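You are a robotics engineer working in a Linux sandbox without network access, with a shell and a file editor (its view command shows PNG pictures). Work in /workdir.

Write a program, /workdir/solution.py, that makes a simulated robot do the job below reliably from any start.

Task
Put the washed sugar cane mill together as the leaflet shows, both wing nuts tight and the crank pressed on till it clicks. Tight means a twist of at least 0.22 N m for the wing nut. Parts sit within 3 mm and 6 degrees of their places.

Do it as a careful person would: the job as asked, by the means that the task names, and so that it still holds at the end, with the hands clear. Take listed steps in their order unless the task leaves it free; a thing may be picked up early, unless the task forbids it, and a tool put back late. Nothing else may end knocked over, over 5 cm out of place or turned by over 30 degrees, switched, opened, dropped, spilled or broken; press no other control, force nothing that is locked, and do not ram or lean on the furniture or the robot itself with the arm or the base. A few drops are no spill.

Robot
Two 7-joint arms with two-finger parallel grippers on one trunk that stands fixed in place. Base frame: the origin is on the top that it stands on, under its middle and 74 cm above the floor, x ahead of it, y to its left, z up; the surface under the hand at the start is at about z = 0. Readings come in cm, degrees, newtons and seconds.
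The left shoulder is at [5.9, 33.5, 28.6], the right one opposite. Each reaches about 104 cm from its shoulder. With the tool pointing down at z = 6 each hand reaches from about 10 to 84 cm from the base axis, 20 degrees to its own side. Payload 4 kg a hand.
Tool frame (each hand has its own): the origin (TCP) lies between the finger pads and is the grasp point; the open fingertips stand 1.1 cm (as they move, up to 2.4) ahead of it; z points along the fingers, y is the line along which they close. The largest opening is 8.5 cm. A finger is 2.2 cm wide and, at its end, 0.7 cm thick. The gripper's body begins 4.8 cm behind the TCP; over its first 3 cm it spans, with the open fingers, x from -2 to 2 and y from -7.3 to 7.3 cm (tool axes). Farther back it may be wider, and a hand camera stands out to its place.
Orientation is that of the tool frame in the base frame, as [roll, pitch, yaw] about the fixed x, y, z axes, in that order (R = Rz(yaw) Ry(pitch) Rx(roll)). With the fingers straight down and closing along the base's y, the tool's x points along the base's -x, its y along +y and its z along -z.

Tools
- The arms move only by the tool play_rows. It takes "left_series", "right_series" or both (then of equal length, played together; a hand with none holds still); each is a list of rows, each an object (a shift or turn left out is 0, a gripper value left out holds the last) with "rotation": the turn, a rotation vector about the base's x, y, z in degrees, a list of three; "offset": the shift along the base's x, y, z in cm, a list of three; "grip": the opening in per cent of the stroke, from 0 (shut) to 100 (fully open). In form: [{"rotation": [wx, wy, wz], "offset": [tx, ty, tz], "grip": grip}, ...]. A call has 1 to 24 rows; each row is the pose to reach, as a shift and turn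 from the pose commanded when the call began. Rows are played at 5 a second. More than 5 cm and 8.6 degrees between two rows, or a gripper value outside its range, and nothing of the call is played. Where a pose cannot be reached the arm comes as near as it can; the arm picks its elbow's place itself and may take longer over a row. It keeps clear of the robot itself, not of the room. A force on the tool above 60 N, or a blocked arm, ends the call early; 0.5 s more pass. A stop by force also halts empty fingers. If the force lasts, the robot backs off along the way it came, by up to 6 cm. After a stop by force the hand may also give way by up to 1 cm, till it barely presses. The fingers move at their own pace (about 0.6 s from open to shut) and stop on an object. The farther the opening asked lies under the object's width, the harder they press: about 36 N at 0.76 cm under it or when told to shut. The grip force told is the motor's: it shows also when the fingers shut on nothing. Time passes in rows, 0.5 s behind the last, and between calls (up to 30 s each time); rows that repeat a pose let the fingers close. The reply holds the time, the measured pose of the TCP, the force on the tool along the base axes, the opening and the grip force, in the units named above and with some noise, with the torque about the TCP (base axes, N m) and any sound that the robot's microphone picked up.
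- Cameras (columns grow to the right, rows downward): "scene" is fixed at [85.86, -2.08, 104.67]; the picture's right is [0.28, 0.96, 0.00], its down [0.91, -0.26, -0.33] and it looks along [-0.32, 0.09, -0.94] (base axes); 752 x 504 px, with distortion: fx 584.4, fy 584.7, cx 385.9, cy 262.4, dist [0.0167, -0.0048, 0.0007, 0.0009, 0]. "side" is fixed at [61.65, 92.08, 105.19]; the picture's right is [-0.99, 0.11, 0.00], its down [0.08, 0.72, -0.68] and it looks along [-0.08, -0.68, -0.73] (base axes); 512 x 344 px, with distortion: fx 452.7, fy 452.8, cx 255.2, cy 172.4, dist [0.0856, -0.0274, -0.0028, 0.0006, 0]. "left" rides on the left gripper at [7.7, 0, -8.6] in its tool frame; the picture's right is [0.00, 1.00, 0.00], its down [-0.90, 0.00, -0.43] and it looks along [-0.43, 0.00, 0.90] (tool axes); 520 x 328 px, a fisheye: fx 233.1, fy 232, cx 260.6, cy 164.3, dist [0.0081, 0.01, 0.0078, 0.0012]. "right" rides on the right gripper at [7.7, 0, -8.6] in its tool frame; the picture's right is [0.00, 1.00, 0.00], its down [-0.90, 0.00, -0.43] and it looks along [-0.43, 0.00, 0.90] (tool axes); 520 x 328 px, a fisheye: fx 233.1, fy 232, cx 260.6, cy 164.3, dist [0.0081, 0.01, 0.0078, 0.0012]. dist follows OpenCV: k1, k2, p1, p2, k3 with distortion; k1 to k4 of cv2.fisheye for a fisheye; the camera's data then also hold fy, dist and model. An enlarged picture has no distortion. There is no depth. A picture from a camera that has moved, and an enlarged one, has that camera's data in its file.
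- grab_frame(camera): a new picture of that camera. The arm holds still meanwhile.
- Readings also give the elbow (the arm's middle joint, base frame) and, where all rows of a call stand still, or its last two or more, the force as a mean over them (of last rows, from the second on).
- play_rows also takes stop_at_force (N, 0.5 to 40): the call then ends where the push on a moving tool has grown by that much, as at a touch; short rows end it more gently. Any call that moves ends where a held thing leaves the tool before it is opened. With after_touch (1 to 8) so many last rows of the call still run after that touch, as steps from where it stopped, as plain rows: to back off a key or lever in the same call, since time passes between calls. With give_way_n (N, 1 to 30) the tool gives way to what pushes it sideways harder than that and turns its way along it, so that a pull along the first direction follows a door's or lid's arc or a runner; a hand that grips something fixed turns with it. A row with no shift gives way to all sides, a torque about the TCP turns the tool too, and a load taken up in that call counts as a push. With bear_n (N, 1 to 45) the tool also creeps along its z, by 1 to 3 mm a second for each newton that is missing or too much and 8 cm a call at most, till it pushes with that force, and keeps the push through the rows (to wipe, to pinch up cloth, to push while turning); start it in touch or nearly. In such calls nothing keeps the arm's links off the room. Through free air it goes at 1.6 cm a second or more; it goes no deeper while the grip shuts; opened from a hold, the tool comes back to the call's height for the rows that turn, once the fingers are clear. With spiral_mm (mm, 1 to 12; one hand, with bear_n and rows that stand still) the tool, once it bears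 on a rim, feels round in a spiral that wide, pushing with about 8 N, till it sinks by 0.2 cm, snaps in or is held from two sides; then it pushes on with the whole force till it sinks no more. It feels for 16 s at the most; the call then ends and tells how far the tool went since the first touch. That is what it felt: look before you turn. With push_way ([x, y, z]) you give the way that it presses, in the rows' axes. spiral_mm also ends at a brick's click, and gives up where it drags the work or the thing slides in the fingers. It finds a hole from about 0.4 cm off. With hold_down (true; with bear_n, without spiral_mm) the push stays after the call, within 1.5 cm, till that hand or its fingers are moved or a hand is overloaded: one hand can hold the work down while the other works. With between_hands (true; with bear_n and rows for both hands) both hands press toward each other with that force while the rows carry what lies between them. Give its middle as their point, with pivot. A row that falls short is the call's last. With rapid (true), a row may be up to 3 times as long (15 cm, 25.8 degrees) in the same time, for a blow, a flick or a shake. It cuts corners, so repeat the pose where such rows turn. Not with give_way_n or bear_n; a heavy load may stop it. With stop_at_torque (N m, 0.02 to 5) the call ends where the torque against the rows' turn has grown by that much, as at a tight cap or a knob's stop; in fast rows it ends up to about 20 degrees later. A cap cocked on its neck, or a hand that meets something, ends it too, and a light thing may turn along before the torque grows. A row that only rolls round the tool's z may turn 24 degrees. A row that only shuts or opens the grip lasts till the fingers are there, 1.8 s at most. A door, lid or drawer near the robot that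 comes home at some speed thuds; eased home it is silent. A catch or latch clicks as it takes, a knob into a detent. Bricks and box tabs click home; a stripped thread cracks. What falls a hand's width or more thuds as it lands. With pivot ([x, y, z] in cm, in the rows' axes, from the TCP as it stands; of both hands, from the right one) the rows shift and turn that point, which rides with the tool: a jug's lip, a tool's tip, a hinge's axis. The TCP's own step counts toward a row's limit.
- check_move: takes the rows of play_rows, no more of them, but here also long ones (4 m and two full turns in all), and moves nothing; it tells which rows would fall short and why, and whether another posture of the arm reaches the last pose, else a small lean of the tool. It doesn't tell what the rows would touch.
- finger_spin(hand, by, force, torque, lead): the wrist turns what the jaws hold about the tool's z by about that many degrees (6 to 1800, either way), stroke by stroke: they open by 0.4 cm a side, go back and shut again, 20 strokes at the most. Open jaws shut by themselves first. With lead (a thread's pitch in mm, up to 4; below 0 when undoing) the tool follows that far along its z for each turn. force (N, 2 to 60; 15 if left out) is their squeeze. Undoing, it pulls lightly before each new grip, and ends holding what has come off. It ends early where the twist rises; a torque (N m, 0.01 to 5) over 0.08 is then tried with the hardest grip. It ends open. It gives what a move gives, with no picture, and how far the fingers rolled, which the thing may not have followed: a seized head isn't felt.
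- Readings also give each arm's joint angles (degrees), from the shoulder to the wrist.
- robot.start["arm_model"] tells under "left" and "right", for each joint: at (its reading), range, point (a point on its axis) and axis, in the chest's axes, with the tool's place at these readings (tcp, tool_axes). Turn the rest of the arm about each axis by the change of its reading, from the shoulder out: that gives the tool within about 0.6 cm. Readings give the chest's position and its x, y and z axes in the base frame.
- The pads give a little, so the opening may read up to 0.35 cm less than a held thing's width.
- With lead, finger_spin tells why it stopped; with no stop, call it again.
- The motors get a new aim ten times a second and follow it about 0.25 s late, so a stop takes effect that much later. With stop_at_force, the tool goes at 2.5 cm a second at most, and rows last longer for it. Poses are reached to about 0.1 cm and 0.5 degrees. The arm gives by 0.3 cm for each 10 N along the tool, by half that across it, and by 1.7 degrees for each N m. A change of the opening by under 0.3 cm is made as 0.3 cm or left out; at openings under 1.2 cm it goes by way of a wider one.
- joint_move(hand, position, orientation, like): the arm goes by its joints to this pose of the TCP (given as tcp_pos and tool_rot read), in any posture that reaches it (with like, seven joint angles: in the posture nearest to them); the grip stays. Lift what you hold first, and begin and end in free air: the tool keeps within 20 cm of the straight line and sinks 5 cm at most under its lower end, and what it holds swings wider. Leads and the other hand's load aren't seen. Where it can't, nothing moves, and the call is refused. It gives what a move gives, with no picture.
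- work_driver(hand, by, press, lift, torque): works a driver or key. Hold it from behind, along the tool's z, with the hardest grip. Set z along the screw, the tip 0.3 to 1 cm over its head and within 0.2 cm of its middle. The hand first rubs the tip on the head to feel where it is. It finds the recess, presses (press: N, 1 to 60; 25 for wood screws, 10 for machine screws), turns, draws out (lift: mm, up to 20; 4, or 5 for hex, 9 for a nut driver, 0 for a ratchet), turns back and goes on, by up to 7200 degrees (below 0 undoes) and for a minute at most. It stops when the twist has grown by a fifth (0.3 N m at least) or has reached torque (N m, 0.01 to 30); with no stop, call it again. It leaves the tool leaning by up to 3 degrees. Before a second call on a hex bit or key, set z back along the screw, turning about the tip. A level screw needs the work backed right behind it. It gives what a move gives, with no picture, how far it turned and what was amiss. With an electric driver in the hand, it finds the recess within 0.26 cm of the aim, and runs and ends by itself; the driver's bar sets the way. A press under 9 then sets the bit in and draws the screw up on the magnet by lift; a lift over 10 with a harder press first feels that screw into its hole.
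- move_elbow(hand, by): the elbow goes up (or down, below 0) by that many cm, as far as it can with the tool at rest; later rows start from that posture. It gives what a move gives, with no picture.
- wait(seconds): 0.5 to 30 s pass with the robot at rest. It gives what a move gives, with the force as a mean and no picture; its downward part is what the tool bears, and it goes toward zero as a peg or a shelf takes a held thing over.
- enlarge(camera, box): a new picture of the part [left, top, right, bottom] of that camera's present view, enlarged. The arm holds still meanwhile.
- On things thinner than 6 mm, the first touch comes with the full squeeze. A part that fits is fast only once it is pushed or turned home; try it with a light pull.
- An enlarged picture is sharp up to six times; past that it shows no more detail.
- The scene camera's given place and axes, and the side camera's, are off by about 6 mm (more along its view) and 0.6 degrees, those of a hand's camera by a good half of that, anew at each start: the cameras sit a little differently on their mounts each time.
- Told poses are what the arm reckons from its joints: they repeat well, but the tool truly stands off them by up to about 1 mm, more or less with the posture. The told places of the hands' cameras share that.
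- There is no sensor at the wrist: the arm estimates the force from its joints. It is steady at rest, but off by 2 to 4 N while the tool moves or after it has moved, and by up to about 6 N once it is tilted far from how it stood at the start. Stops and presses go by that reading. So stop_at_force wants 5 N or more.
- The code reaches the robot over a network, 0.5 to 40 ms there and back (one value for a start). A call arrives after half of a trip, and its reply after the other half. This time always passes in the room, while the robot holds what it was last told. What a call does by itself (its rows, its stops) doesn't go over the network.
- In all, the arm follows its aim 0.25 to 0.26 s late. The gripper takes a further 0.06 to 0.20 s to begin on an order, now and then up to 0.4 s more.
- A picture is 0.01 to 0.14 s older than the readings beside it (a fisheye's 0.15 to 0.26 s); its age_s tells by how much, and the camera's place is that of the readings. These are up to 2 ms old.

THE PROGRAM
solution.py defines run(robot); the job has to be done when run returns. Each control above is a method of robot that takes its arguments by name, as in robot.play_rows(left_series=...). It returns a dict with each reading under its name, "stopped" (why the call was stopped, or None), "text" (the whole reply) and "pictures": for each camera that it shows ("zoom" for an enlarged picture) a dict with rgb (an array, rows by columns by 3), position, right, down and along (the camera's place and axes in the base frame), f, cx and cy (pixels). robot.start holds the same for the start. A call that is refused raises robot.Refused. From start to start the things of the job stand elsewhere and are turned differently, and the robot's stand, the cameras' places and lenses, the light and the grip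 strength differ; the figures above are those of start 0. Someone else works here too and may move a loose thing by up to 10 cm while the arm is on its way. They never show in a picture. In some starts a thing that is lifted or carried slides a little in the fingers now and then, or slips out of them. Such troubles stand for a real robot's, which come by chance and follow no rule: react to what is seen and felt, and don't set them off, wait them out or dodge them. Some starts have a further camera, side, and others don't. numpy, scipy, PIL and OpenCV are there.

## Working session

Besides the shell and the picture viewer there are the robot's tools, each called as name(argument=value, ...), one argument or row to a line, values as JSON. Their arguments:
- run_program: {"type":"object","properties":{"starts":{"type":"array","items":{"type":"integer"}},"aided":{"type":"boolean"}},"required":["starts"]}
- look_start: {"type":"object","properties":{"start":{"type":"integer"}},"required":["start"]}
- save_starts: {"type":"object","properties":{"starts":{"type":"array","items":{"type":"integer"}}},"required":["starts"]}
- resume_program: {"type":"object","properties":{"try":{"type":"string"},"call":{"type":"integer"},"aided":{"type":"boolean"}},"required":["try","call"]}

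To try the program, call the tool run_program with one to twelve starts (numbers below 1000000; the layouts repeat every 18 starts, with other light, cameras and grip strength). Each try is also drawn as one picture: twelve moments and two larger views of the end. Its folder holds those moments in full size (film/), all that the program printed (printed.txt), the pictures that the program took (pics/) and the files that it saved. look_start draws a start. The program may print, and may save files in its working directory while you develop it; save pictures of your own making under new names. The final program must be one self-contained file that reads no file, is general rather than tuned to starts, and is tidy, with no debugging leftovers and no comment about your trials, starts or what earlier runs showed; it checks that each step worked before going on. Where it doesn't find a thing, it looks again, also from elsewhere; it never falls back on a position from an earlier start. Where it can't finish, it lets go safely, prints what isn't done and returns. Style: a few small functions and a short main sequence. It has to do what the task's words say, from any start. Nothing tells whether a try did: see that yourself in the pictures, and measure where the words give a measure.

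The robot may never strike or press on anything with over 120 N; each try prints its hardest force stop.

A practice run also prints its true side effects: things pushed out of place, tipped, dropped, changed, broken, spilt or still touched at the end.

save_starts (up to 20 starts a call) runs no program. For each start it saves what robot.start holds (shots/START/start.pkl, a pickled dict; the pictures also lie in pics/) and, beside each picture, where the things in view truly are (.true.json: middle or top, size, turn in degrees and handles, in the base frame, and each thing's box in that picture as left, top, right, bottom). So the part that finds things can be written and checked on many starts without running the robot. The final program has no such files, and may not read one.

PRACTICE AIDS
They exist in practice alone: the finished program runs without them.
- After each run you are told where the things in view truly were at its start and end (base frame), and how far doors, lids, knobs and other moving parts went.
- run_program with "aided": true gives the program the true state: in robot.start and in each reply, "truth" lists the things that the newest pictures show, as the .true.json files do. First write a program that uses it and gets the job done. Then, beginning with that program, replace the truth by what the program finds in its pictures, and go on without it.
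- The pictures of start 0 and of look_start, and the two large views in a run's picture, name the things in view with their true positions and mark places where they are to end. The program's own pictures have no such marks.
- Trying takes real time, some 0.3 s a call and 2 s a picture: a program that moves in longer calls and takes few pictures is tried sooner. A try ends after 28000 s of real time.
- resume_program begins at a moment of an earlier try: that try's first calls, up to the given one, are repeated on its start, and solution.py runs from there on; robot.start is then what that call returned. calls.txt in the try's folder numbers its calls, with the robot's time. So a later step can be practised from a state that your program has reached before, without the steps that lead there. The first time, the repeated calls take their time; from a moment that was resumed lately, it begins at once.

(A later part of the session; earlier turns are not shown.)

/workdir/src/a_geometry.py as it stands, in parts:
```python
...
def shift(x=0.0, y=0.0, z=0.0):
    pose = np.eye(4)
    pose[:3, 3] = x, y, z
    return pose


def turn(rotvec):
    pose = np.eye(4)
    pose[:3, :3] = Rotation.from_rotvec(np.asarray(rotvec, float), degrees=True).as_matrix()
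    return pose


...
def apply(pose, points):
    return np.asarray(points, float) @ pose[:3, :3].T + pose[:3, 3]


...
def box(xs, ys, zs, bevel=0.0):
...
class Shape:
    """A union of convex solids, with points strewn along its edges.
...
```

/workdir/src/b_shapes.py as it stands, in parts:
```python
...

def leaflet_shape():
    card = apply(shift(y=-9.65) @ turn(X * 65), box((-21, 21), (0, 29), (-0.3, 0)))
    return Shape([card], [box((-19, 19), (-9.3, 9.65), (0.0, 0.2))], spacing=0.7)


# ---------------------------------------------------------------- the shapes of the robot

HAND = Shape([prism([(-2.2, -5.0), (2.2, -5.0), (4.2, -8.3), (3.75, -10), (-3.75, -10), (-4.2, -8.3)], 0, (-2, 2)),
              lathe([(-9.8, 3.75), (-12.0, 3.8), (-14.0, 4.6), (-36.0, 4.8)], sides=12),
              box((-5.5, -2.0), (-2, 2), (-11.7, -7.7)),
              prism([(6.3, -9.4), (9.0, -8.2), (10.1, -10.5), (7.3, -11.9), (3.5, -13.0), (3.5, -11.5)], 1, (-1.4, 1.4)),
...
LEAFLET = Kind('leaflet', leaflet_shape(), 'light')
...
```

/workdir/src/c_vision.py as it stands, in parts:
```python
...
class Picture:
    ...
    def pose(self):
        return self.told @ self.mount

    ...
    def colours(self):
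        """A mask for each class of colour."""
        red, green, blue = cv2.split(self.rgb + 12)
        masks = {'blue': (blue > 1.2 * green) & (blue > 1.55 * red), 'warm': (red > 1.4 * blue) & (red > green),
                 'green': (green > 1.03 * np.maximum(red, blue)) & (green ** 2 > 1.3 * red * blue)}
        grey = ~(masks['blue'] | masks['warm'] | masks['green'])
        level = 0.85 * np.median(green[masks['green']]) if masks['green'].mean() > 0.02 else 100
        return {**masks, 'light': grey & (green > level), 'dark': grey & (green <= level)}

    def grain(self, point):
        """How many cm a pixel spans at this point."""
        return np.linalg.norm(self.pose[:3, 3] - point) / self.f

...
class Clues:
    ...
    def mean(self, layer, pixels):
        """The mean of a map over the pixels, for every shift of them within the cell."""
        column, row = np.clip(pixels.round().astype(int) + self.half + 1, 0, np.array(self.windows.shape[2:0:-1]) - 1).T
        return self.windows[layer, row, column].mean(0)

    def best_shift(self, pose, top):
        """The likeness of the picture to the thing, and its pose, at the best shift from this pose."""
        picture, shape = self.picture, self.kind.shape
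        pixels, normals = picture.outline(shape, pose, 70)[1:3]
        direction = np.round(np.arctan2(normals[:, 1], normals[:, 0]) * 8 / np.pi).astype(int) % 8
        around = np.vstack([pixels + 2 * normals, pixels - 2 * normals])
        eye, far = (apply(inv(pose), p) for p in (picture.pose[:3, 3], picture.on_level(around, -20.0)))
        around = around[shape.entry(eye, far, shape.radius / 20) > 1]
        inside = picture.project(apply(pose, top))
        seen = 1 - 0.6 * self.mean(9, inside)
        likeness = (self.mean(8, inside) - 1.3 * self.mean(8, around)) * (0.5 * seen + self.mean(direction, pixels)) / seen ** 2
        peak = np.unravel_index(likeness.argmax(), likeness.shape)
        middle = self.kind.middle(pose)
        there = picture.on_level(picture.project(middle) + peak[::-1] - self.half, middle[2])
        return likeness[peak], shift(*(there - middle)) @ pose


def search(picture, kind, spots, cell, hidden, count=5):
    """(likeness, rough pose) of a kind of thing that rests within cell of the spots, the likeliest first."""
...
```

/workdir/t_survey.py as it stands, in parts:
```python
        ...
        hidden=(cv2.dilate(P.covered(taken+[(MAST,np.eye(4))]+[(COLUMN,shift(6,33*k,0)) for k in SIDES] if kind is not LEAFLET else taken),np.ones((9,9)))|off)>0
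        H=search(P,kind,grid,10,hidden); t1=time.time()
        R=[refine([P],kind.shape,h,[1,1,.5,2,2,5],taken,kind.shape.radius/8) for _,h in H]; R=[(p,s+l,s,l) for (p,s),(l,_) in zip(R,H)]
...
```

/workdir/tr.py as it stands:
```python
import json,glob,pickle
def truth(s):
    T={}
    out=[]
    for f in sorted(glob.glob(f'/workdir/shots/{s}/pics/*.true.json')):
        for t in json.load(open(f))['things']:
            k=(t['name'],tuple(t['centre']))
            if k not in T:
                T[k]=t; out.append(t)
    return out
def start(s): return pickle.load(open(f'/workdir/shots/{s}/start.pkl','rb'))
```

View /tmp/a.png

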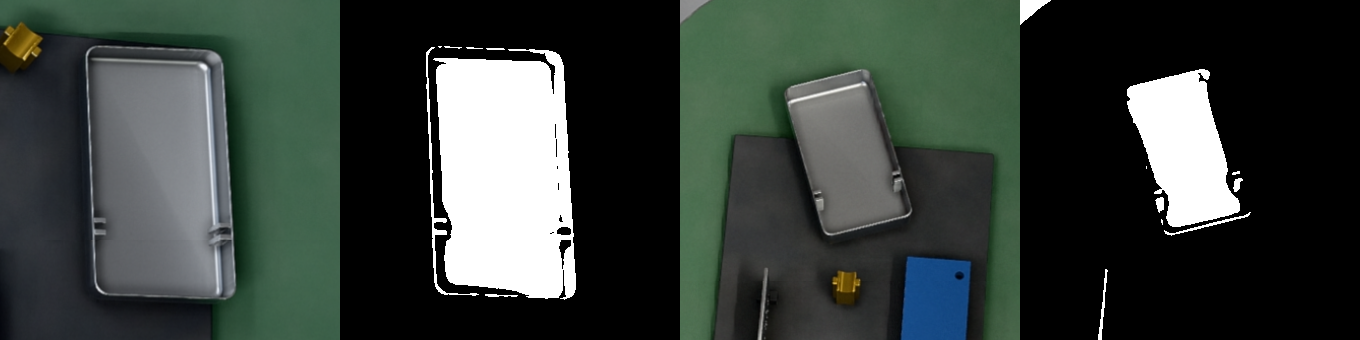

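```bash
cd /workdir; python3 - <<'EOF'
s=open('src/b_shapes.py').read()
a=s.index("def leaflet_shape"); b=s.index("# ---------------------------------------------------------------- the shapes of the robot")
s=s[:a]+'''def leaflet_shape():
    lean = shift(y=-9.5, z=0.3) @ turn(X * 60)
    rules = [[(-20.2, y, 0), (20.2, y, 0)] for y in (9.3, 17.9, 26.7)]
    rules += [[(x, low, 0), (x, high, 0)] for x, low, high in ((-10.1, 0.8, 26.7), (0, 9.3, 26.7), (10.1, 9.3, 26.7),
                                                              (5.05, 0.8, 9.3))]
    return Shape([apply(lean, box((-21, 21), (0, 30), (-0.3, 0)))], [box((-20, 20), (-9.2, 9.65), (0.0, 0.2))],
                 [(apply(lean, rule), lean[:3, 2]) for rule in rules], spacing=0.7)


'''+s[b:]
open('src/b_shapes.py','w').write(s)
s=open('src/c_vision.py').read()
s=s.replace('''        level = 0.85 * np.median(green[masks['green']]) if masks['green'].mean() > 0.02 else 100
        return {**masks, 'light': grey & (green > level), 'dark': grey & (green <= level)}''','''        table = np.median(green[masks['green']]) if masks['green'].mean() > 0.02 else 130
        light = np.clip((green / table - 0.65) / 0.25, 0, 1)
        return {**masks, 'light': grey * light, 'dark': grey * (1 - light)}''')
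s=s.replace("return self.windows[layer, row, column].mean(0)","return self.windows[layer, row, column].sum(0) / max(len(row), 1)")
s=s.replace("pixels + 2 * normals, pixels - 2 * normals","pixels + 2.5 * normals, pixels - 2.5 * normals").replace("shape.radius / 20) > 1]","picture.grain(pose[:3, 3])) > 1]")
open('src/c_vision.py','w').write(s)
s=open('t_survey.py').read()
s=s.replace("H=search(P,kind,grid,10,hidden)","H=search(P,kind,grid,10,hidden,10 if kind is LEAFLET else 5)")
open('t_survey.py','w').write(s)
EOF
export OMP_NUM_THREADS=1 OPENBLAS_NUM_THREADS=1; (python3 t_survey.py 18 19 20 21 22 23 24 25 26 > /tmp/o1.txt 2>&1 &) ; time python3 t_survey.py 27 28 29 30 31 32 33 34 35 > /tmp/o2.txt 2>&1; sleep 10;  cat /tmp/o1.txt /tmp/o2.txt | grep -E "BAD|leaflet|pan|sieve|Error|Warn" | sort -k2,2 -s | cut -c1-130
```

```text
BAD 18 sieve          err 37.4 dyaw -95 pick 0 0.63/1.25 0.63/1.05 0.64/0.95 0.82/0.94 0.54/0.72 1.2s 0.3s
BAD 21 leaflet        err 3.5 dyaw 179 pick 2 0.16/0.59 0.08/0.56 0.24/0.54 0.11/0.49 0.09/0.46 0.09/0.45 0.09/0.44 0.19/0.41 0.06
BAD 22 wide board     err 58.7 dyaw 90 pick 1 0.53/1.13 0.59/1.10 0.59/1.03 0.45/0.88 0.09/0.65 0.3s 0.3s
BAD 25 wide board     err 59.3 dyaw 93 pick 1 0.43/1.15 0.62/1.08 0.40/1.00 0.54/0.92 0.06/0.64 0.4s 0.3s
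BAD 26 sieve          err 52.3 dyaw -97 pick 0 0.64/1.17 0.63/1.04 0.59/0.96 0.81/0.86 0.39/0.48 1.1s 0.4s
    18 juice pan      err 1.0 dyaw -1 pick 0 0.71/1.11 0.65/1.10 0.20/0.65 0.19/0.62 0.18/0.55 0.6s 0.7s
    19 juice pan      err 0.4 dyaw 0 pick 0 0.65/1.09 0.62/1.04 0.16/0.64 0.15/0.52 0.22/0.49 0.5s 0.3s
    20 juice pan      err 0.4 dyaw -0 pick 0 0.78/1.22 0.75/1.19 0.52/0.60 0.23/0.57 0.21/0.52 0.6s 0.3s
    21 juice pan      err 0.9 dyaw 179 pick 0 0.64/1.09 0.67/1.04 0.28/0.69 0.22/0.67 0.31/0.49 0.4s 0.7s
    22 juice pan      err 1.6 dyaw -1 pick 1 0.57/1.01 0.61/0.97 0.15/0.62 0.16/0.60 0.25/0.55 0.4s 0.6s
    23 juice pan      err 0.2 dyaw 180 pick 0 0.71/1.06 0.72/1.03 0.13/0.56 0.15/0.53 0.49/0.50 0.4s 0.7s
    24 juice pan      err 1.1 dyaw -0 pick 0 0.62/1.21 0.58/1.07 0.35/0.62 0.30/0.55 0.13/0.55 0.4s 0.6s
    25 juice pan      err 1.8 dyaw -180 pick 0 0.68/0.86 0.72/0.74 0.22/0.53 0.18/0.46 0.26/0.43 0.4s 0.7s
    26 juice pan      err 1.4 dyaw -0 pick 0 0.70/1.05 0.64/1.02 0.32/0.68 0.51/0.60 0.28/0.57 0.5s 0.3s
    27 juice pan      err 0.4 dyaw 1 pick 1 0.70/1.08 0.77/1.05 0.27/0.75 0.37/0.65 0.22/0.50 0.5s 0.6s
    28 juice pan      err 0.3 dyaw -1 pick 1 0.74/1.14 0.79/1.13 0.30/0.73 0.23/0.61 0.27/0.49 0.5s 0.3s
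    29 juice pan      err 1.6 dyaw -0 pick 0 0.64/1.14 0.59/1.10 0.34/0.65 0.25/0.64 0.26/0.60 0.5s 0.3s
    30 juice pan      err 0.1 dyaw -0 pick 0 0.73/1.03 0.65/0.97 0.30/0.58 0.19/0.58 0.39/0.53 0.6s 0.7s
    31 juice pan      err 0.6 dyaw 0 pick 0 0.77/1.18 0.71/1.04 0.24/0.62 0.21/0.59 0.26/0.48 0.5s 0.6s
    32 juice pan      err 1.5 dyaw -0 pick 1 0.67/0.81 0.69/0.79 0.16/0.58 0.14/0.55 0.12/0.44 0.6s 0.6s
    33 juice pan      err 0.5 dyaw -0 pick 1 0.74/1.08 0.80/1.06 0.27/0.68 0.38/0.58 0.38/0.51 0.6s 0.3s
    34 juice pan      err 0.7 dyaw 0 pick 0 0.77/1.07 0.73/0.95 0.28/0.66 0.35/0.57 0.18/0.54 0.4s 0.8s
    35 juice pan      err 1.8 dyaw 179 pick 0 0.65/1.07 0.70/0.97 0.23/0.62 0.19/0.57 0.33/0.55 0.6s 0.7s
    18 leaflet        err 1.5 dyaw -1 pick 0 0.78/0.77 0.15/0.56 0.46/0.56 0.12/0.55 0.14/0.52 0.20/0.51 0.13/0.51 0.14/0.50 0.15/
    19 leaflet        err 0.4 dyaw 0 pick 0 0.74/0.84 0.18/0.55 0.13/0.55 0.15/0.54 0.16/0.53 0.19/0.51 0.17/0.51 0.09/0.51 0.14/0
    20 leaflet        err 1.2 dyaw 3 pick 0 0.47/0.67 0.20/0.60 0.16/0.58 0.46/0.56 0.47/0.55 0.19/0.52 0.16/0.50 0.17/0.50 0.12/0
    22 leaflet        err 1.1 dyaw -1 pick 0 0.77/0.68 0.14/0.67 0.39/0.65 0.40/0.59 0.12/0.57 0.09/0.50 0.17/0.50 0.13/0.49 0.25/
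    23 leaflet        err 0.7 dyaw 0 pick 0 0.77/0.78 0.19/0.57 0.23/0.54 0.17/0.53 0.12/0.53 0.08/0.53 0.10/0.52 0.11/0.52 0.24/0
    24 leaflet        err 2.5 dyaw -172 pick 1 0.13/0.57 0.17/0.56 0.09/0.54 0.14/0.51 0.12/0.47 0.14/0.44 0.28/0.39 0.10/0.39 0.1
    25 leaflet        err 1.8 dyaw 0 pick 0 0.69/0.82 0.15/0.66 0.18/0.55 0.13/0.55 0.14/0.53 0.12/0.53 0.12/0.50 0.14/0.50 0.13/0
    26 leaflet        err 1.1 dyaw -1 pick 0 0.75/0.81 0.15/0.66 0.12/0.55 0.27/0.55 0.20/0.53 0.23/0.52 0.11/0.52 0.23/0.52 0.14/
    27 leaflet        err 0.6 dyaw -0 pick 0 0.71/0.81 0.15/0.65 0.12/0.59 0.14/0.57 0.12/0.56 0.16/0.54 0.09/0.53 0.23/0.53 0.13/
    28 leaflet        err 0.5 dyaw -1 pick 0 0.71/0.88 0.36/0.64 0.08/0.54 0.15/0.53 0.12/0.53 0.16/0.53 0.12/0.49 0.13/0.48 0.12/
    29 leaflet        err 0.3 dyaw 1 pick 0 0.59/0.73 0.53/0.67 0.54/0.59 0.07/0.57 0.15/0.54 0.22/0.54 0.08/0.52 0.15/0.50 0.14/0
    30 leaflet        err 0.1 dyaw -0 pick 1 0.16/0.75 0.70/0.71 0.43/0.62 0.24/0.57 0.18/0.57 0.49/0.53 0.17/0.51 0.13/0.50 0.18/
    31 leaflet        err 1.0 dyaw 0 pick 0 0.76/0.80 0.19/0.63 0.16/0.56 0.26/0.54 0.18/0.53 0.21/0.52 0.20/0.52 0.15/0.49 0.10/0
    32 leaflet        err 1.8 dyaw 0 pick 0 0.86/0.69 0.15/0.59 0.16/0.59 0.12/0.56 0.15/0.50 0.12/0.50 0.19/0.49 0.12/0.48 0.12/0
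    33 leaflet        err 0.5 dyaw -0 pick 0 0.76/0.78 0.15/0.68 0.48/0.61 0.18/0.57 0.19/0.55 0.15/0.55 0.13/0.53 0.24/0.49 0.19/
    34 leaflet        err 1.1 dyaw 1 pick 0 0.73/0.72 0.46/0.55 0.17/0.53 0.17/0.52 0.16/0.51 0.10/0.51 0.48/0.48 0.14/0.48 0.09/0
    35 leaflet        err 1.6 dyaw 0 pick 0 0.78/0.77 0.15/0.68 0.13/0.56 0.38/0.56 0.15/0.54 0.19/0.54 0.28/0.54 0.23/0.53 0.06/0
    19 sieve          err 0.7 dyaw 180 pick 1 0.64/0.99 0.94/0.91 0.52/0.75 0.34/0.47 0.68/0.46 1.1s 0.4s
    20 sieve          err 0.4 dyaw -1 pick 0 0.96/1.07 0.54/0.82 0.81/0.80 0.82/0.60 0.44/0.57 1.2s 0.3s
    21 sieve          err 0.9 dyaw -1 pick 0 0.74/0.84 0.41/0.62 0.70/0.55 0.27/0.55 0.46/0.51 0.7s 0.2s
    22 sieve          err 1.9 dyaw 180 pick 0 0.77/0.78 0.26/0.23 0.32/0.22 0.32/0.19 0.20/0.18 0.5s 0.3s
    23 sieve          err 0.6 dyaw -179 pick 0 0.80/0.80 0.48/0.51 0.45/0.32 0.63/0.27 0.31/0.22 0.9s 0.3s
    24 sieve          err 0.8 dyaw -0 pick 3 0.55/0.89 0.66/0.70 0.54/0.70 0.79/0.67 0.62/0.56 1.1s 0.3s
    25 sieve          err 1.7 dyaw 179 pick 0 0.76/0.91 0.37/0.89 0.46/0.88 0.26/0.74 0.51/0.70 1.2s 0.4s
    27 sieve          err 0.4 dyaw 1 pick 0 0.82/0.94 0.73/0.34 0.25/0.28 0.66/0.25 0.26/0.23 0.8s 0.3s
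    28 sieve          err 0.5 dyaw -1 pick 0 0.96/1.06 0.70/0.24 0.56/0.18 0.41/0.17 0.64/0.17 0.8s 0.4s
    29 sieve          err 1.4 dyaw -0 pick 0 0.89/0.88 0.42/0.75 0.31/0.45 0.82/0.38 0.23/0.31 1.2s 0.3s
    30 sieve          err 0.2 dyaw 180 pick 0 0.85/0.79 0.63/0.37 0.03/0.33 0.02/0.31 0.00/0.30 0.9s 0.3s
    31 sieve          err 0.8 dyaw -179 pick 0 0.86/0.70 0.29/0.43 0.20/0.30 0.63/0.28 0.25/0.24 0.9s 0.3s
    32 sieve          err 1.5 dyaw -0 pick 2 0.31/0.79 0.27/0.77 0.83/0.75 0.31/0.74 0.41/0.57 1.2s 0.3s
    33 sieve          err 0.4 dyaw 0 pick 0 0.84/0.94 0.34/0.41 0.37/0.38 0.42/0.33 0.34/0.30 1.0s 0.4s
    34 sieve          err 0.8 dyaw 0 pick 0 0.83/0.94 0.39/0.32 0.40/0.29 0.37/0.26 0.58/0.25 0.6s 0.4s
    35 sieve          err 1.9 dyaw -0 pick 0 0.81/0.92 0.63/0.27 0.12/0.25 0.01/0.24 0.34/0.24 1.0s 0.3s
real	3m8.618s
user	2m57.318s
sys	0m8.475s
```

```bash
cd /workdir && ls && cat src/a_geometry.py
```

```text
__pycache__
devlib.py
explib.py
fitframe.py
fitparts.py
frame_fit.pkl
meas.py
mont.py
pics
runs
shots
solution.py
src
start0
t_survey.py
tr.py
import functools
import itertools

import cv2
import numpy as np
from scipy.spatial import ConvexHull
from scipy.spatial.transform import Rotation

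# ---------------------------------------------------------------- poses (4 x 4, cm, degrees)

X, Y, Z = np.eye(3)


def unit(v):
    v = np.asarray(v, float)
    return v / np.linalg.norm(v, axis=-1, keepdims=True)


def shift(x=0.0, y=0.0, z=0.0):
    pose = np.eye(4)
    pose[:3, 3] = x, y, z
    return pose


def turn(rotvec):
    pose = np.eye(4)
    pose[:3, :3] = Rotation.from_rotvec(np.asarray(rotvec, float), degrees=True).as_matrix()
    return pose


def nudge(six):
    """The pose of a shift and a rotation vector."""
    return shift(*six[:3]) @ turn(six[3:])


def axes(origin, y, z):
    """The pose at origin with the given z axis and with its y axis nearest to y."""
    z = unit(z)
    x = unit(np.cross(y, z))
    pose = shift(*origin)
    pose[:3, :3] = np.c_[x, np.cross(z, x), z]
    return pose


def inv(pose):
    return np.linalg.inv(pose)


def apply(pose, points):
    return np.asarray(points, float) @ pose[:3, :3].T + pose[:3, 3]


def rotvec_of(pose):
    return Rotation.from_matrix(pose[:3, :3]).as_rotvec(degrees=True)


def gap(a, b):
    """Distance and angle between two poses."""
    step = inv(a) @ b
    return np.linalg.norm(step[:3, 3]), np.linalg.norm(rotvec_of(step))


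def between(a, b, step, angle):
    """Poses on the straight way from a to b, at most step and angle apart; b is the last."""
    length, rotation = gap(a, b)[0], rotvec_of(b @ inv(a))
    count = int(max(length / step, np.linalg.norm(rotation) / angle)) + 1
    poses = np.array([turn(rotation * k / count) @ a for k in range(1, count + 1)])
    poses[:, :3, 3] = np.linspace(a[:3, 3], b[:3, 3], count + 1)[1:]
    return list(poses)


def tilt_of(a, b):
    """The angle between two directions."""
    return np.degrees(np.arccos(np.clip(unit(a) @ unit(b), -1, 1)))


# ---------------------------------------------------------------- shapes made of convex solids

def box(xs, ys, zs, bevel=0.0):
    corners = np.array(list(itertools.product(sorted(xs), sorted(ys), sorted(zs))), float)
    if not bevel:
        return corners
    outward = np.sign(corners - corners.mean(0))
    arcs = unit([v for v in itertools.product((0, 1), repeat=3) if 0 < sum(v) < 3])
    return ((corners - outward * bevel)[:, None] + bevel * outward[:, None] * arcs).reshape(-1, 3)


def prism(outline, axis, span):
    """The outline, given in the two other axes, drawn out along one axis."""
    return np.vstack([np.insert(np.array(outline, float), axis, end, axis=1) for end in span])


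def lathe(profile, axis=2, centre=(0.0, 0.0), sides=24):
    """A round body from (place along the axis, radius) pairs."""
    angle = np.arange(sides) * 2 * np.pi / sides
    ring = np.c_[np.cos(angle), np.sin(angle)] * 2 / (1 + np.cos(np.pi / sides))
    return np.vstack([np.insert(ring * radius + centre, axis, at, axis=1) for at, radius in profile])


def rounded(half_x, half_y, radius):
    """The outline of a rectangle with round corners."""
    return np.array([(np.sign(np.cos(middle)) * (half_x - radius) + radius * np.cos(middle + more),
                      np.sign(np.sin(middle)) * (half_y - radius) + radius * np.sin(middle + more))
                     for middle in np.radians([45, 135, 225, 315]) for more in np.radians([-45, -15, 15, 45])])


def circle(centre, radius, axis):
    ring = lathe([(centre[axis], radius)], axis, np.delete(centre, axis), 12)
    return np.vstack([ring, ring[:1]])


class Shape:
    """A union of convex solids, with points strewn along its edges.

    Of a smooth solid only the outline counts as an edge. Marks are lines drawn on the
    surface, as (points, normal).
    """

    def __init__(self, sharp=(), smooth=(), marks=(), spacing=0.2):
        self.solids = [np.asarray(s, float) for s in (*sharp, *smooth)]
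        self.planes, rows = [], []
        for index, corners in enumerate(self.solids):
            hull = ConvexHull(corners)
            self.planes.append(np.unique(hull.equations.round(6), axis=0))
            for face, side in np.argwhere(hull.neighbors > np.arange(len(hull.neighbors))[:, None]):
                n1, n2 = hull.equations[[face, hull.neighbors[face, side]], :3]
                if n1 @ n2 < 0.9999:
                    a, b = corners[np.delete(hull.simplices[face], side)]
                    rows += self._strew(a, b, n1, n2, index < len(sharp) and n1 @ n2 < 0.6, spacing)
        rows = np.array(rows)
        self.all_planes = np.vstack(self.planes)
        self.first_plane = np.cumsum([0] + [len(p) for p in self.planes[:-1]])
        point, n1, n2 = rows[:, :3], rows[:, 6:9], rows[:, 9:12]
        rows = rows[(self.distance(point + 0.02 * n1 - 0.004 * n2) > 0)
                    & (self.distance(point + 0.02 * n2 - 0.004 * n1) > 0)]
        drawn = [row for line, normal in marks for a, b in zip(line, line[1:])
                 for row in self._strew(np.array(a, float), np.array(b, float), normal, normal, True, spacing)]
        self.edges = np.vstack([rows, *drawn])
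        self.corners = np.vstack(self.solids)
        self.corners = self.corners[ConvexHull(self.corners).vertices]
        self.skin = np.vstack([self.edges[:, :3], self.corners])
        self.skin = self.skin[np.unique((self.skin / min(spacing, 0.3)).round(), axis=0, return_index=True)[1]]
        self.skin = np.vstack([self.skin, self.corners])
        self.low, self.high = self.corners.min(0), self.corners.max(0)
        self.centre = (self.low + self.high) / 2
        self.radius = np.linalg.norm(self.corners - self.centre, axis=1).max()

    @staticmethod
    def _strew(a, b, n1, n2, crease, spacing):
        length = np.linalg.norm(b - a)
        count = max(1, round(length / spacing))
        return [np.r_[a + (b - a) * (k + 0.5) / count, (b - a) / length, n1, n2, crease, length / count / spacing]
                for k in range(count)]

    def distance(self, points):
        """A lower bound of each point's distance from the shape; below 0 inside."""
        heights = points @ self.all_planes[:, :3].T + self.all_planes[:, 3]
        return np.maximum.reduceat(heights, self.first_plane, axis=1).min(1)

    def entry(self, eye, points, margin=0.0):
        """At what share of the way from eye to each point the shape, grown by margin, begins; inf if not."""
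        height = self.all_planes[:, :3] @ eye + self.all_planes[:, 3] - margin
        slope = (points - eye) @ self.all_planes[:, :3].T
        crossing = -height / np.where(np.abs(slope) < 1e-9, 1e-9, slope)
        enter = np.maximum.reduceat(np.where(slope <= -1e-9, crossing, 0), self.first_plane, axis=1)
        leave = np.minimum.reduceat(np.where(slope > -1e-9, crossing, np.inf), self.first_plane, axis=1)
        return np.where(enter < leave, enter, np.inf).min(1)

    def top(self, pose):
        """Some points on the faces that look up when the shape has this pose."""
        corners, back = apply(pose, self.corners), inv(pose)
        below = np.random.default_rng(0).uniform(corners.min(0), corners.max(0), (400, 3))
        eye = apply(back, 500 * Z)
        rays = apply(back, below) - eye
        share = self.entry(eye, eye + rays)
        points = eye + rays[share < 2] * share[share < 2, None]
        return points[self.distance(points + 0.05 * back[:3, 2]) > 0.04][:50]

    def seen_edges(self, eye, most=None):
        """The edge points in view from eye, their directions and their shares of the length."""
        sight = eye - self.edges[:, :3]
        front1 = np.einsum('ij,ij->i', sight, self.edges[:, 6:9]) > 0
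        front2 = np.einsum('ij,ij->i', sight, self.edges[:, 9:12]) > 0
        rows = self.edges[(front1 != front2) | (front1 & (self.edges[:, 12] > 0))]
        if most and len(rows) > most:
            rows = rows[np.linspace(0, len(rows) - 1, most).astype(int)]
        rows = rows[self.entry(eye, rows[:, :3], -0.01) > 1]
        return rows[:, :3], rows[:, 3:6], rows[:, 13]


def clearance(these, those, enough=3.0):
    """The least distance between two lists of (shape, pose), but no more than enough."""
    least = enough
    for (a, pose_a), (b, pose_b) in itertools.product(these, those):
        if np.linalg.norm(apply(pose_a, a.centre) - apply(pose_b, b.centre)) < a.radius + b.radius + least:
            step = inv(pose_b) @ pose_a
            for one, other, place in ((a, b, step), (b, a, inv(step))):
                points = apply(place, one.skin)
                points = points[((points > other.low - least) & (points < other.high + least)).all(1)]
                least = min(least, other.distance(points).min()) if len(points) else least
    return least


def lowest(shape, pose):
    return apply(pose, shape.corners)[:, 2].min()
```

```bash
cd /workdir && cat src/b_shapes.py
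```

```text
# ---------------------------------------------------------------- the shapes of the things

SIDES = (-1, 1)
AXIS_Y = 3.77
POST_X = 5.21
STUDS = [(side * POST_X, AXIS_Y - side * 1.91) for side in SIDES]
BOARD_TOP = 0.8


def frame_shape():
    """The origin is under the middle of the base; x runs along the rollers and y to the back."""
    sharp, smooth = [], [box((-7.5, 7.5), (-9.25, 9.25), (0.3, 1.3), 0.22)]
    for side, stud in zip(SIDES, STUDS):
        post = (side * 4.32, side * 6.1)
        for half in SIDES:
            def y(*offsets):
                return [AXIS_Y + half * offset for offset in offsets]
            smooth.append(box(post, y(1.22, 2.8), (1.3, 13.0), 0.13))
            sharp += [box(side * POST_X + face * np.array([0.33, 0.89]), y(0.84, 1.36), (1.3, 13.0)) for face in SIDES]
            smooth.append(prism(list(zip(y(0.84, 0.73, 0.73, 0.84), (6.37, 5.95, 1.3, 1.3))), 0, post))
            smooth.append(prism(list(zip(y(0.73, 0.42, 0.42, 0.73), (5.95, 5.64, 1.3, 1.3))), 0, post))
            smooth.append(prism(list(zip(y(0.42, 0.0, 0.0, 0.42), (5.64, 5.53, 1.3, 1.3))), 0, post))
        smooth.append(prism([(AXIS_Y + half * reach, z) for half in SIDES for reach, z in ((4.6, 1.25), (2.8, 5.3))],
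                            0, post))
        smooth.append(lathe([(12.9, 0.3), (15.1, 0.3), (15.2, 0.2)], 2, stud, 16))
        smooth.append(box((-2.92, 2.92), (side * 8.1, side * 8.6), (1.2, 2.05), 0.08))
        smooth.append(box((side * 4.41, side * 4.91), (-7.2, -4.76), (1.2, 2.05), 0.08))
    return Shape(sharp, smooth, spacing=0.25)


def pan_shape():
    outer, inner = rounded(4.1, 7.5, 0.83), rounded(4.0, 7.4, 0.73)
    walls = [prism([outer[k - 1], outer[k], inner[k], inner[k - 1]], 2, (0.4, 2.2)) for k in range(len(outer))]
    ribs = [box((side * 3.35, side * 4.05), (-3.5 + half * 0.21, -3.5 + half * 0.49), (0.3, 2.2))
            for side in SIDES for half in SIDES]
    floor = np.vstack([prism(outer, 2, (0.41,)), prism(rounded(3.75, 7.15, 0.5), 2, (0.0,))])
    return Shape(walls + ribs, [floor], spacing=0.2)


def sieve_shape():
    return Shape([box((-3.7, 3.7), (-0.15, 0.15), (0.0, 4.2))], spacing=0.1)


def roller_shape(radius, *shaft):
    return Shape([], [lathe([(-4.08, radius), (4.08, radius)], 0), *(lathe(piece, 0) for piece in shaft)], spacing=0.2)


def block_shape():
    across = np.linspace(-1, 1, 7)
    hollow = list(zip(across * 0.61, 1.6 - 0.27 * (1 - across ** 2)))
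    slices = [prism([(y, end * z) for y, z in pair for end in SIDES], 0, (-0.9, 0.9)) for pair in zip(hollow, hollow[1:])]
    cheeks = [box((-0.9, 0.9), (side * 0.61, side * 0.8), (-1.6, 1.6)) for side in SIDES]
    ribs = [box((-0.28, 0.28), (side * 0.7, side * 1.19), (-1.6, 1.6)) for side in SIDES]
    return Shape(slices + cheeks + ribs, spacing=0.08)


def plate_shape():
    lugs = [box((side * 4.4, side * 6.0), (-0.75, 0.75), (-1.3, 0.1)) for side in SIDES]
    holes = [(circle((x, y - AXIS_Y, 1.0), 0.4, 2), Z) for x, y in STUDS]
    return Shape([box((-6.6, 6.6), (-2.8, 2.8), (0.0, 1.0)), *lugs], marks=holes, spacing=0.2)


def nut_shape():
    wing = [(0.55, 0.23), (1.11, 0.42), (1.79, 1.41), (1.8, 1.62), (1.74, 2.02), (1.61, 2.18), (1.43, 2.23),
            (0.94, 2.13), (0.5, 1.2)]
    wings = [prism([(side * x, z) for x, z in wing], 1, (-0.175, 0.175)) for side in SIDES]
    return Shape([lathe([(0.0, 0.76), (1.23, 0.76)]), *wings], spacing=0.06)


def crank_shape():
    """The origin is the mouth of the bore, x is its axis and the arm hangs along -z."""
    hub = lathe([(0.0, 1.2), (0.1, 1.3), (2.13, 1.3), (2.23, 1.2)], 0)
    handle = lathe([(2.13, 0.75), (2.33, 1.05), (2.68, 1.3), (8.1, 1.3), (8.45, 1.1), (8.65, 0.75)], 0, (0.0, -7.5))
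    return Shape([], [hub, box((1.2, 2.02), (-0.88, 0.88), (-8.33, 0.0), 0.25), handle], spacing=0.15)


def board_shape(half_x, half_y, pegs=()):
    pegs = [lathe([(0.7, 0.3), (1.6, 0.3)], 2, side * np.array(peg), 6) for peg in pegs for side in SIDES]
    return Shape([box((-half_x, half_x), (-half_y, half_y), (0.0, BOARD_TOP))], pegs, spacing=0.5)


def leaflet_shape():
    lean = shift(y=-9.5, z=0.3) @ turn(X * 60)
    rules = [[(-20.2, y, 0), (20.2, y, 0)] for y in (9.3, 17.9, 26.7)]
    rules += [[(x, low, 0), (x, high, 0)] for x, low, high in ((-10.1, 0.8, 26.7), (0, 9.3, 26.7), (10.1, 9.3, 26.7),
                                                              (5.05, 0.8, 9.3))]
    return Shape([apply(lean, box((-21, 21), (0, 30), (-0.3, 0)))], [box((-20, 20), (-9.2, 9.65), (0.0, 0.2))],
                 [(apply(lean, rule), lean[:3, 2]) for rule in rules], spacing=0.7)


# ---------------------------------------------------------------- the shapes of the robot

HAND = Shape([prism([(-2.2, -5.0), (2.2, -5.0), (4.2, -8.3), (3.75, -10), (-3.75, -10), (-4.2, -8.3)], 0, (-2, 2)),
              lathe([(-9.8, 3.75), (-12.0, 3.8), (-14.0, 4.6), (-36.0, 4.8)], sides=12),
              box((-5.5, -2.0), (-2, 2), (-11.7, -7.7)),
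              prism([(6.3, -9.4), (9.0, -8.2), (10.1, -10.5), (7.3, -11.9), (3.5, -13.0), (3.5, -11.5)], 1, (-1.4, 1.4)),
              box((3.5, 8.3), (-4.6, 4.6), (-16.2, -13.9))], spacing=0.6)
LIMB = Shape([lathe([(-4.0, 6.0), (36.0, 6.0)], sides=8)], spacing=1.5)
COLUMN = Shape([lathe([(0.0, 5.0), (16.0, 5.0), (28.0, 6.5), (33.0, 5.0)], sides=10)], spacing=1.5)
MAST = Shape([box((-12, 5), (-4.5, 4.5), (0, 12)), lathe([(0.0, 3.5), (90.0, 3.5)], sides=8)], spacing=1.5)


def fingertip(width):
    """How far the fingertips stand ahead of the TCP at this opening."""
    return np.sqrt(5.75 ** 2 - (width / 2 - 0.57) ** 2) - 3.3


@functools.lru_cache(None)
def fingers_shape(width):
    half, tip = width / 2, fingertip(width)
    knuckle = np.array([5.5 + 0.7 * width / 8.5, -6.4 - 2.4 * width / 8.5])

    def link(a, b, half_x):
        return prism([end + (y, z) for end in map(np.array, (a, b)) for y, z in rounded(0.6, 0.6, 0.55)[::2]], 0,
                     (-half_x, half_x))

    finger = [box((-1.1, 1.1), (half, half + 0.7), (tip - 3.75, tip)),
              prism([(half + 0.6, tip - 0.4), (half + 1.3, tip - 1.5), (half + 1.3, tip - 4.2), (half + 0.6, tip - 4.2)],
                    0, (-0.75, 0.75)),
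              link((half + 0.65, tip - 4.3), (1.32, -7.75), 1.95),
              link((half + 0.65, tip - 4.3), (half + 2.45, tip - 4.9), 1.35),
              link((half + 2.45, tip - 4.9), knuckle, 1.35),
              link(knuckle, (3.0, -8.6), 1.35)]
    return Shape([solid * [1, side, 1] for solid in finger for side in SIDES], spacing=0.4)


def gripper(pose, width):
    """The hand at this pose and opening, as a list of (shape, pose)."""
    return [(fingers_shape(round(float(np.clip(width, 0, 8.5)), 1)), pose), (HAND, pose)]


# ---------------------------------------------------------------- the kinds of things

HALF_TURN = {axis: turn(vector * 180) for axis, vector in zip('xyz', (X, Y, Z))}


class Kind:
    """A kind of thing: its shape, its colours, the ways it rests and the turns that leave it the same."""

    def __init__(self, name, shape, colours, rests=((0, 0, 0),), same='', rolls=False):
        self.name, self.shape, self.colours, self.rolls = name, shape, colours.split(), rolls
        turned = [turn(rest) @ shift(*-shape.centre) for rest in rests]
        self.rests = [shift(z=-lowest(shape, pose)) @ pose for pose in turned]
        self.tops = [shape.top(rest) for rest in self.rests]
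        self.same = [np.eye(4)] + [HALF_TURN[axis] for axis in same]
        self.grips = []

    def middle(self, pose):
        return apply(pose, self.shape.centre)

    def rest_of(self, pose):
        """The number of the rest that is nearest to this pose."""
        return int(np.argmax([max((self.upright(pose) @ same)[2, :3] @ rest[2, :3] for same in self.same)
                              for rest in self.rests]))

    def upright(self, pose):
        """The pose without the roll that a round thing doesn't show."""
        return axes(pose[:3, 3], np.cross(Z, pose[:3, 0]), np.cross(pose[:3, 0], np.cross(Z, pose[:3, 0]))) \
            if self.rolls else pose

    def gap(self, a, b):
        """Distance and angle between two poses of this kind."""
        return min((gap(self.upright(a) @ same, self.upright(b)) for same in self.same), key=lambda pair: pair[1])


FRAME = Kind('frame', frame_shape(), 'blue')
LEAFLET = Kind('leaflet', leaflet_shape(), 'light')
WIDE_BOARD = Kind('wide board', board_shape(13, 12), 'dark', same='z')
LONG_BOARD = Kind('long board', board_shape(11.5, 15, [(7.6, -4), (7.6, -11)]), 'dark', same='z')
PAN = Kind('juice pan', pan_shape(), 'light')
SIEVE = Kind('sieve', sieve_shape(), 'light', [(0, 0, 0), X * 90], 'z')
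LOWER = Kind('lower roller', roller_shape(1.95, [(-6.3, 0.75), (6.3, 0.75)]), 'light', same='z', rolls=True)
DRIVE = Kind('drive roller', roller_shape(1.98, [(-6.3, 0.75), (7.38, 0.75)], [(7.3, 0.58), (8.9, 0.58), (9.08, 0.45)]),
             'light', rolls=True)
BLOCK = Kind('bearing block', block_shape(), 'warm', [(0, 0, 0), Y * 90, X * 90], 'xyz')
PLATE = Kind('top plate', plate_shape(), 'blue', same='z')
NUT = Kind('wing nut', nut_shape(), 'light', [(0, 0, 0), X * 90], 'z')
CRANK = Kind('crank', crank_shape(), 'blue warm', [X * 90, X * -90, Y * -98])
```

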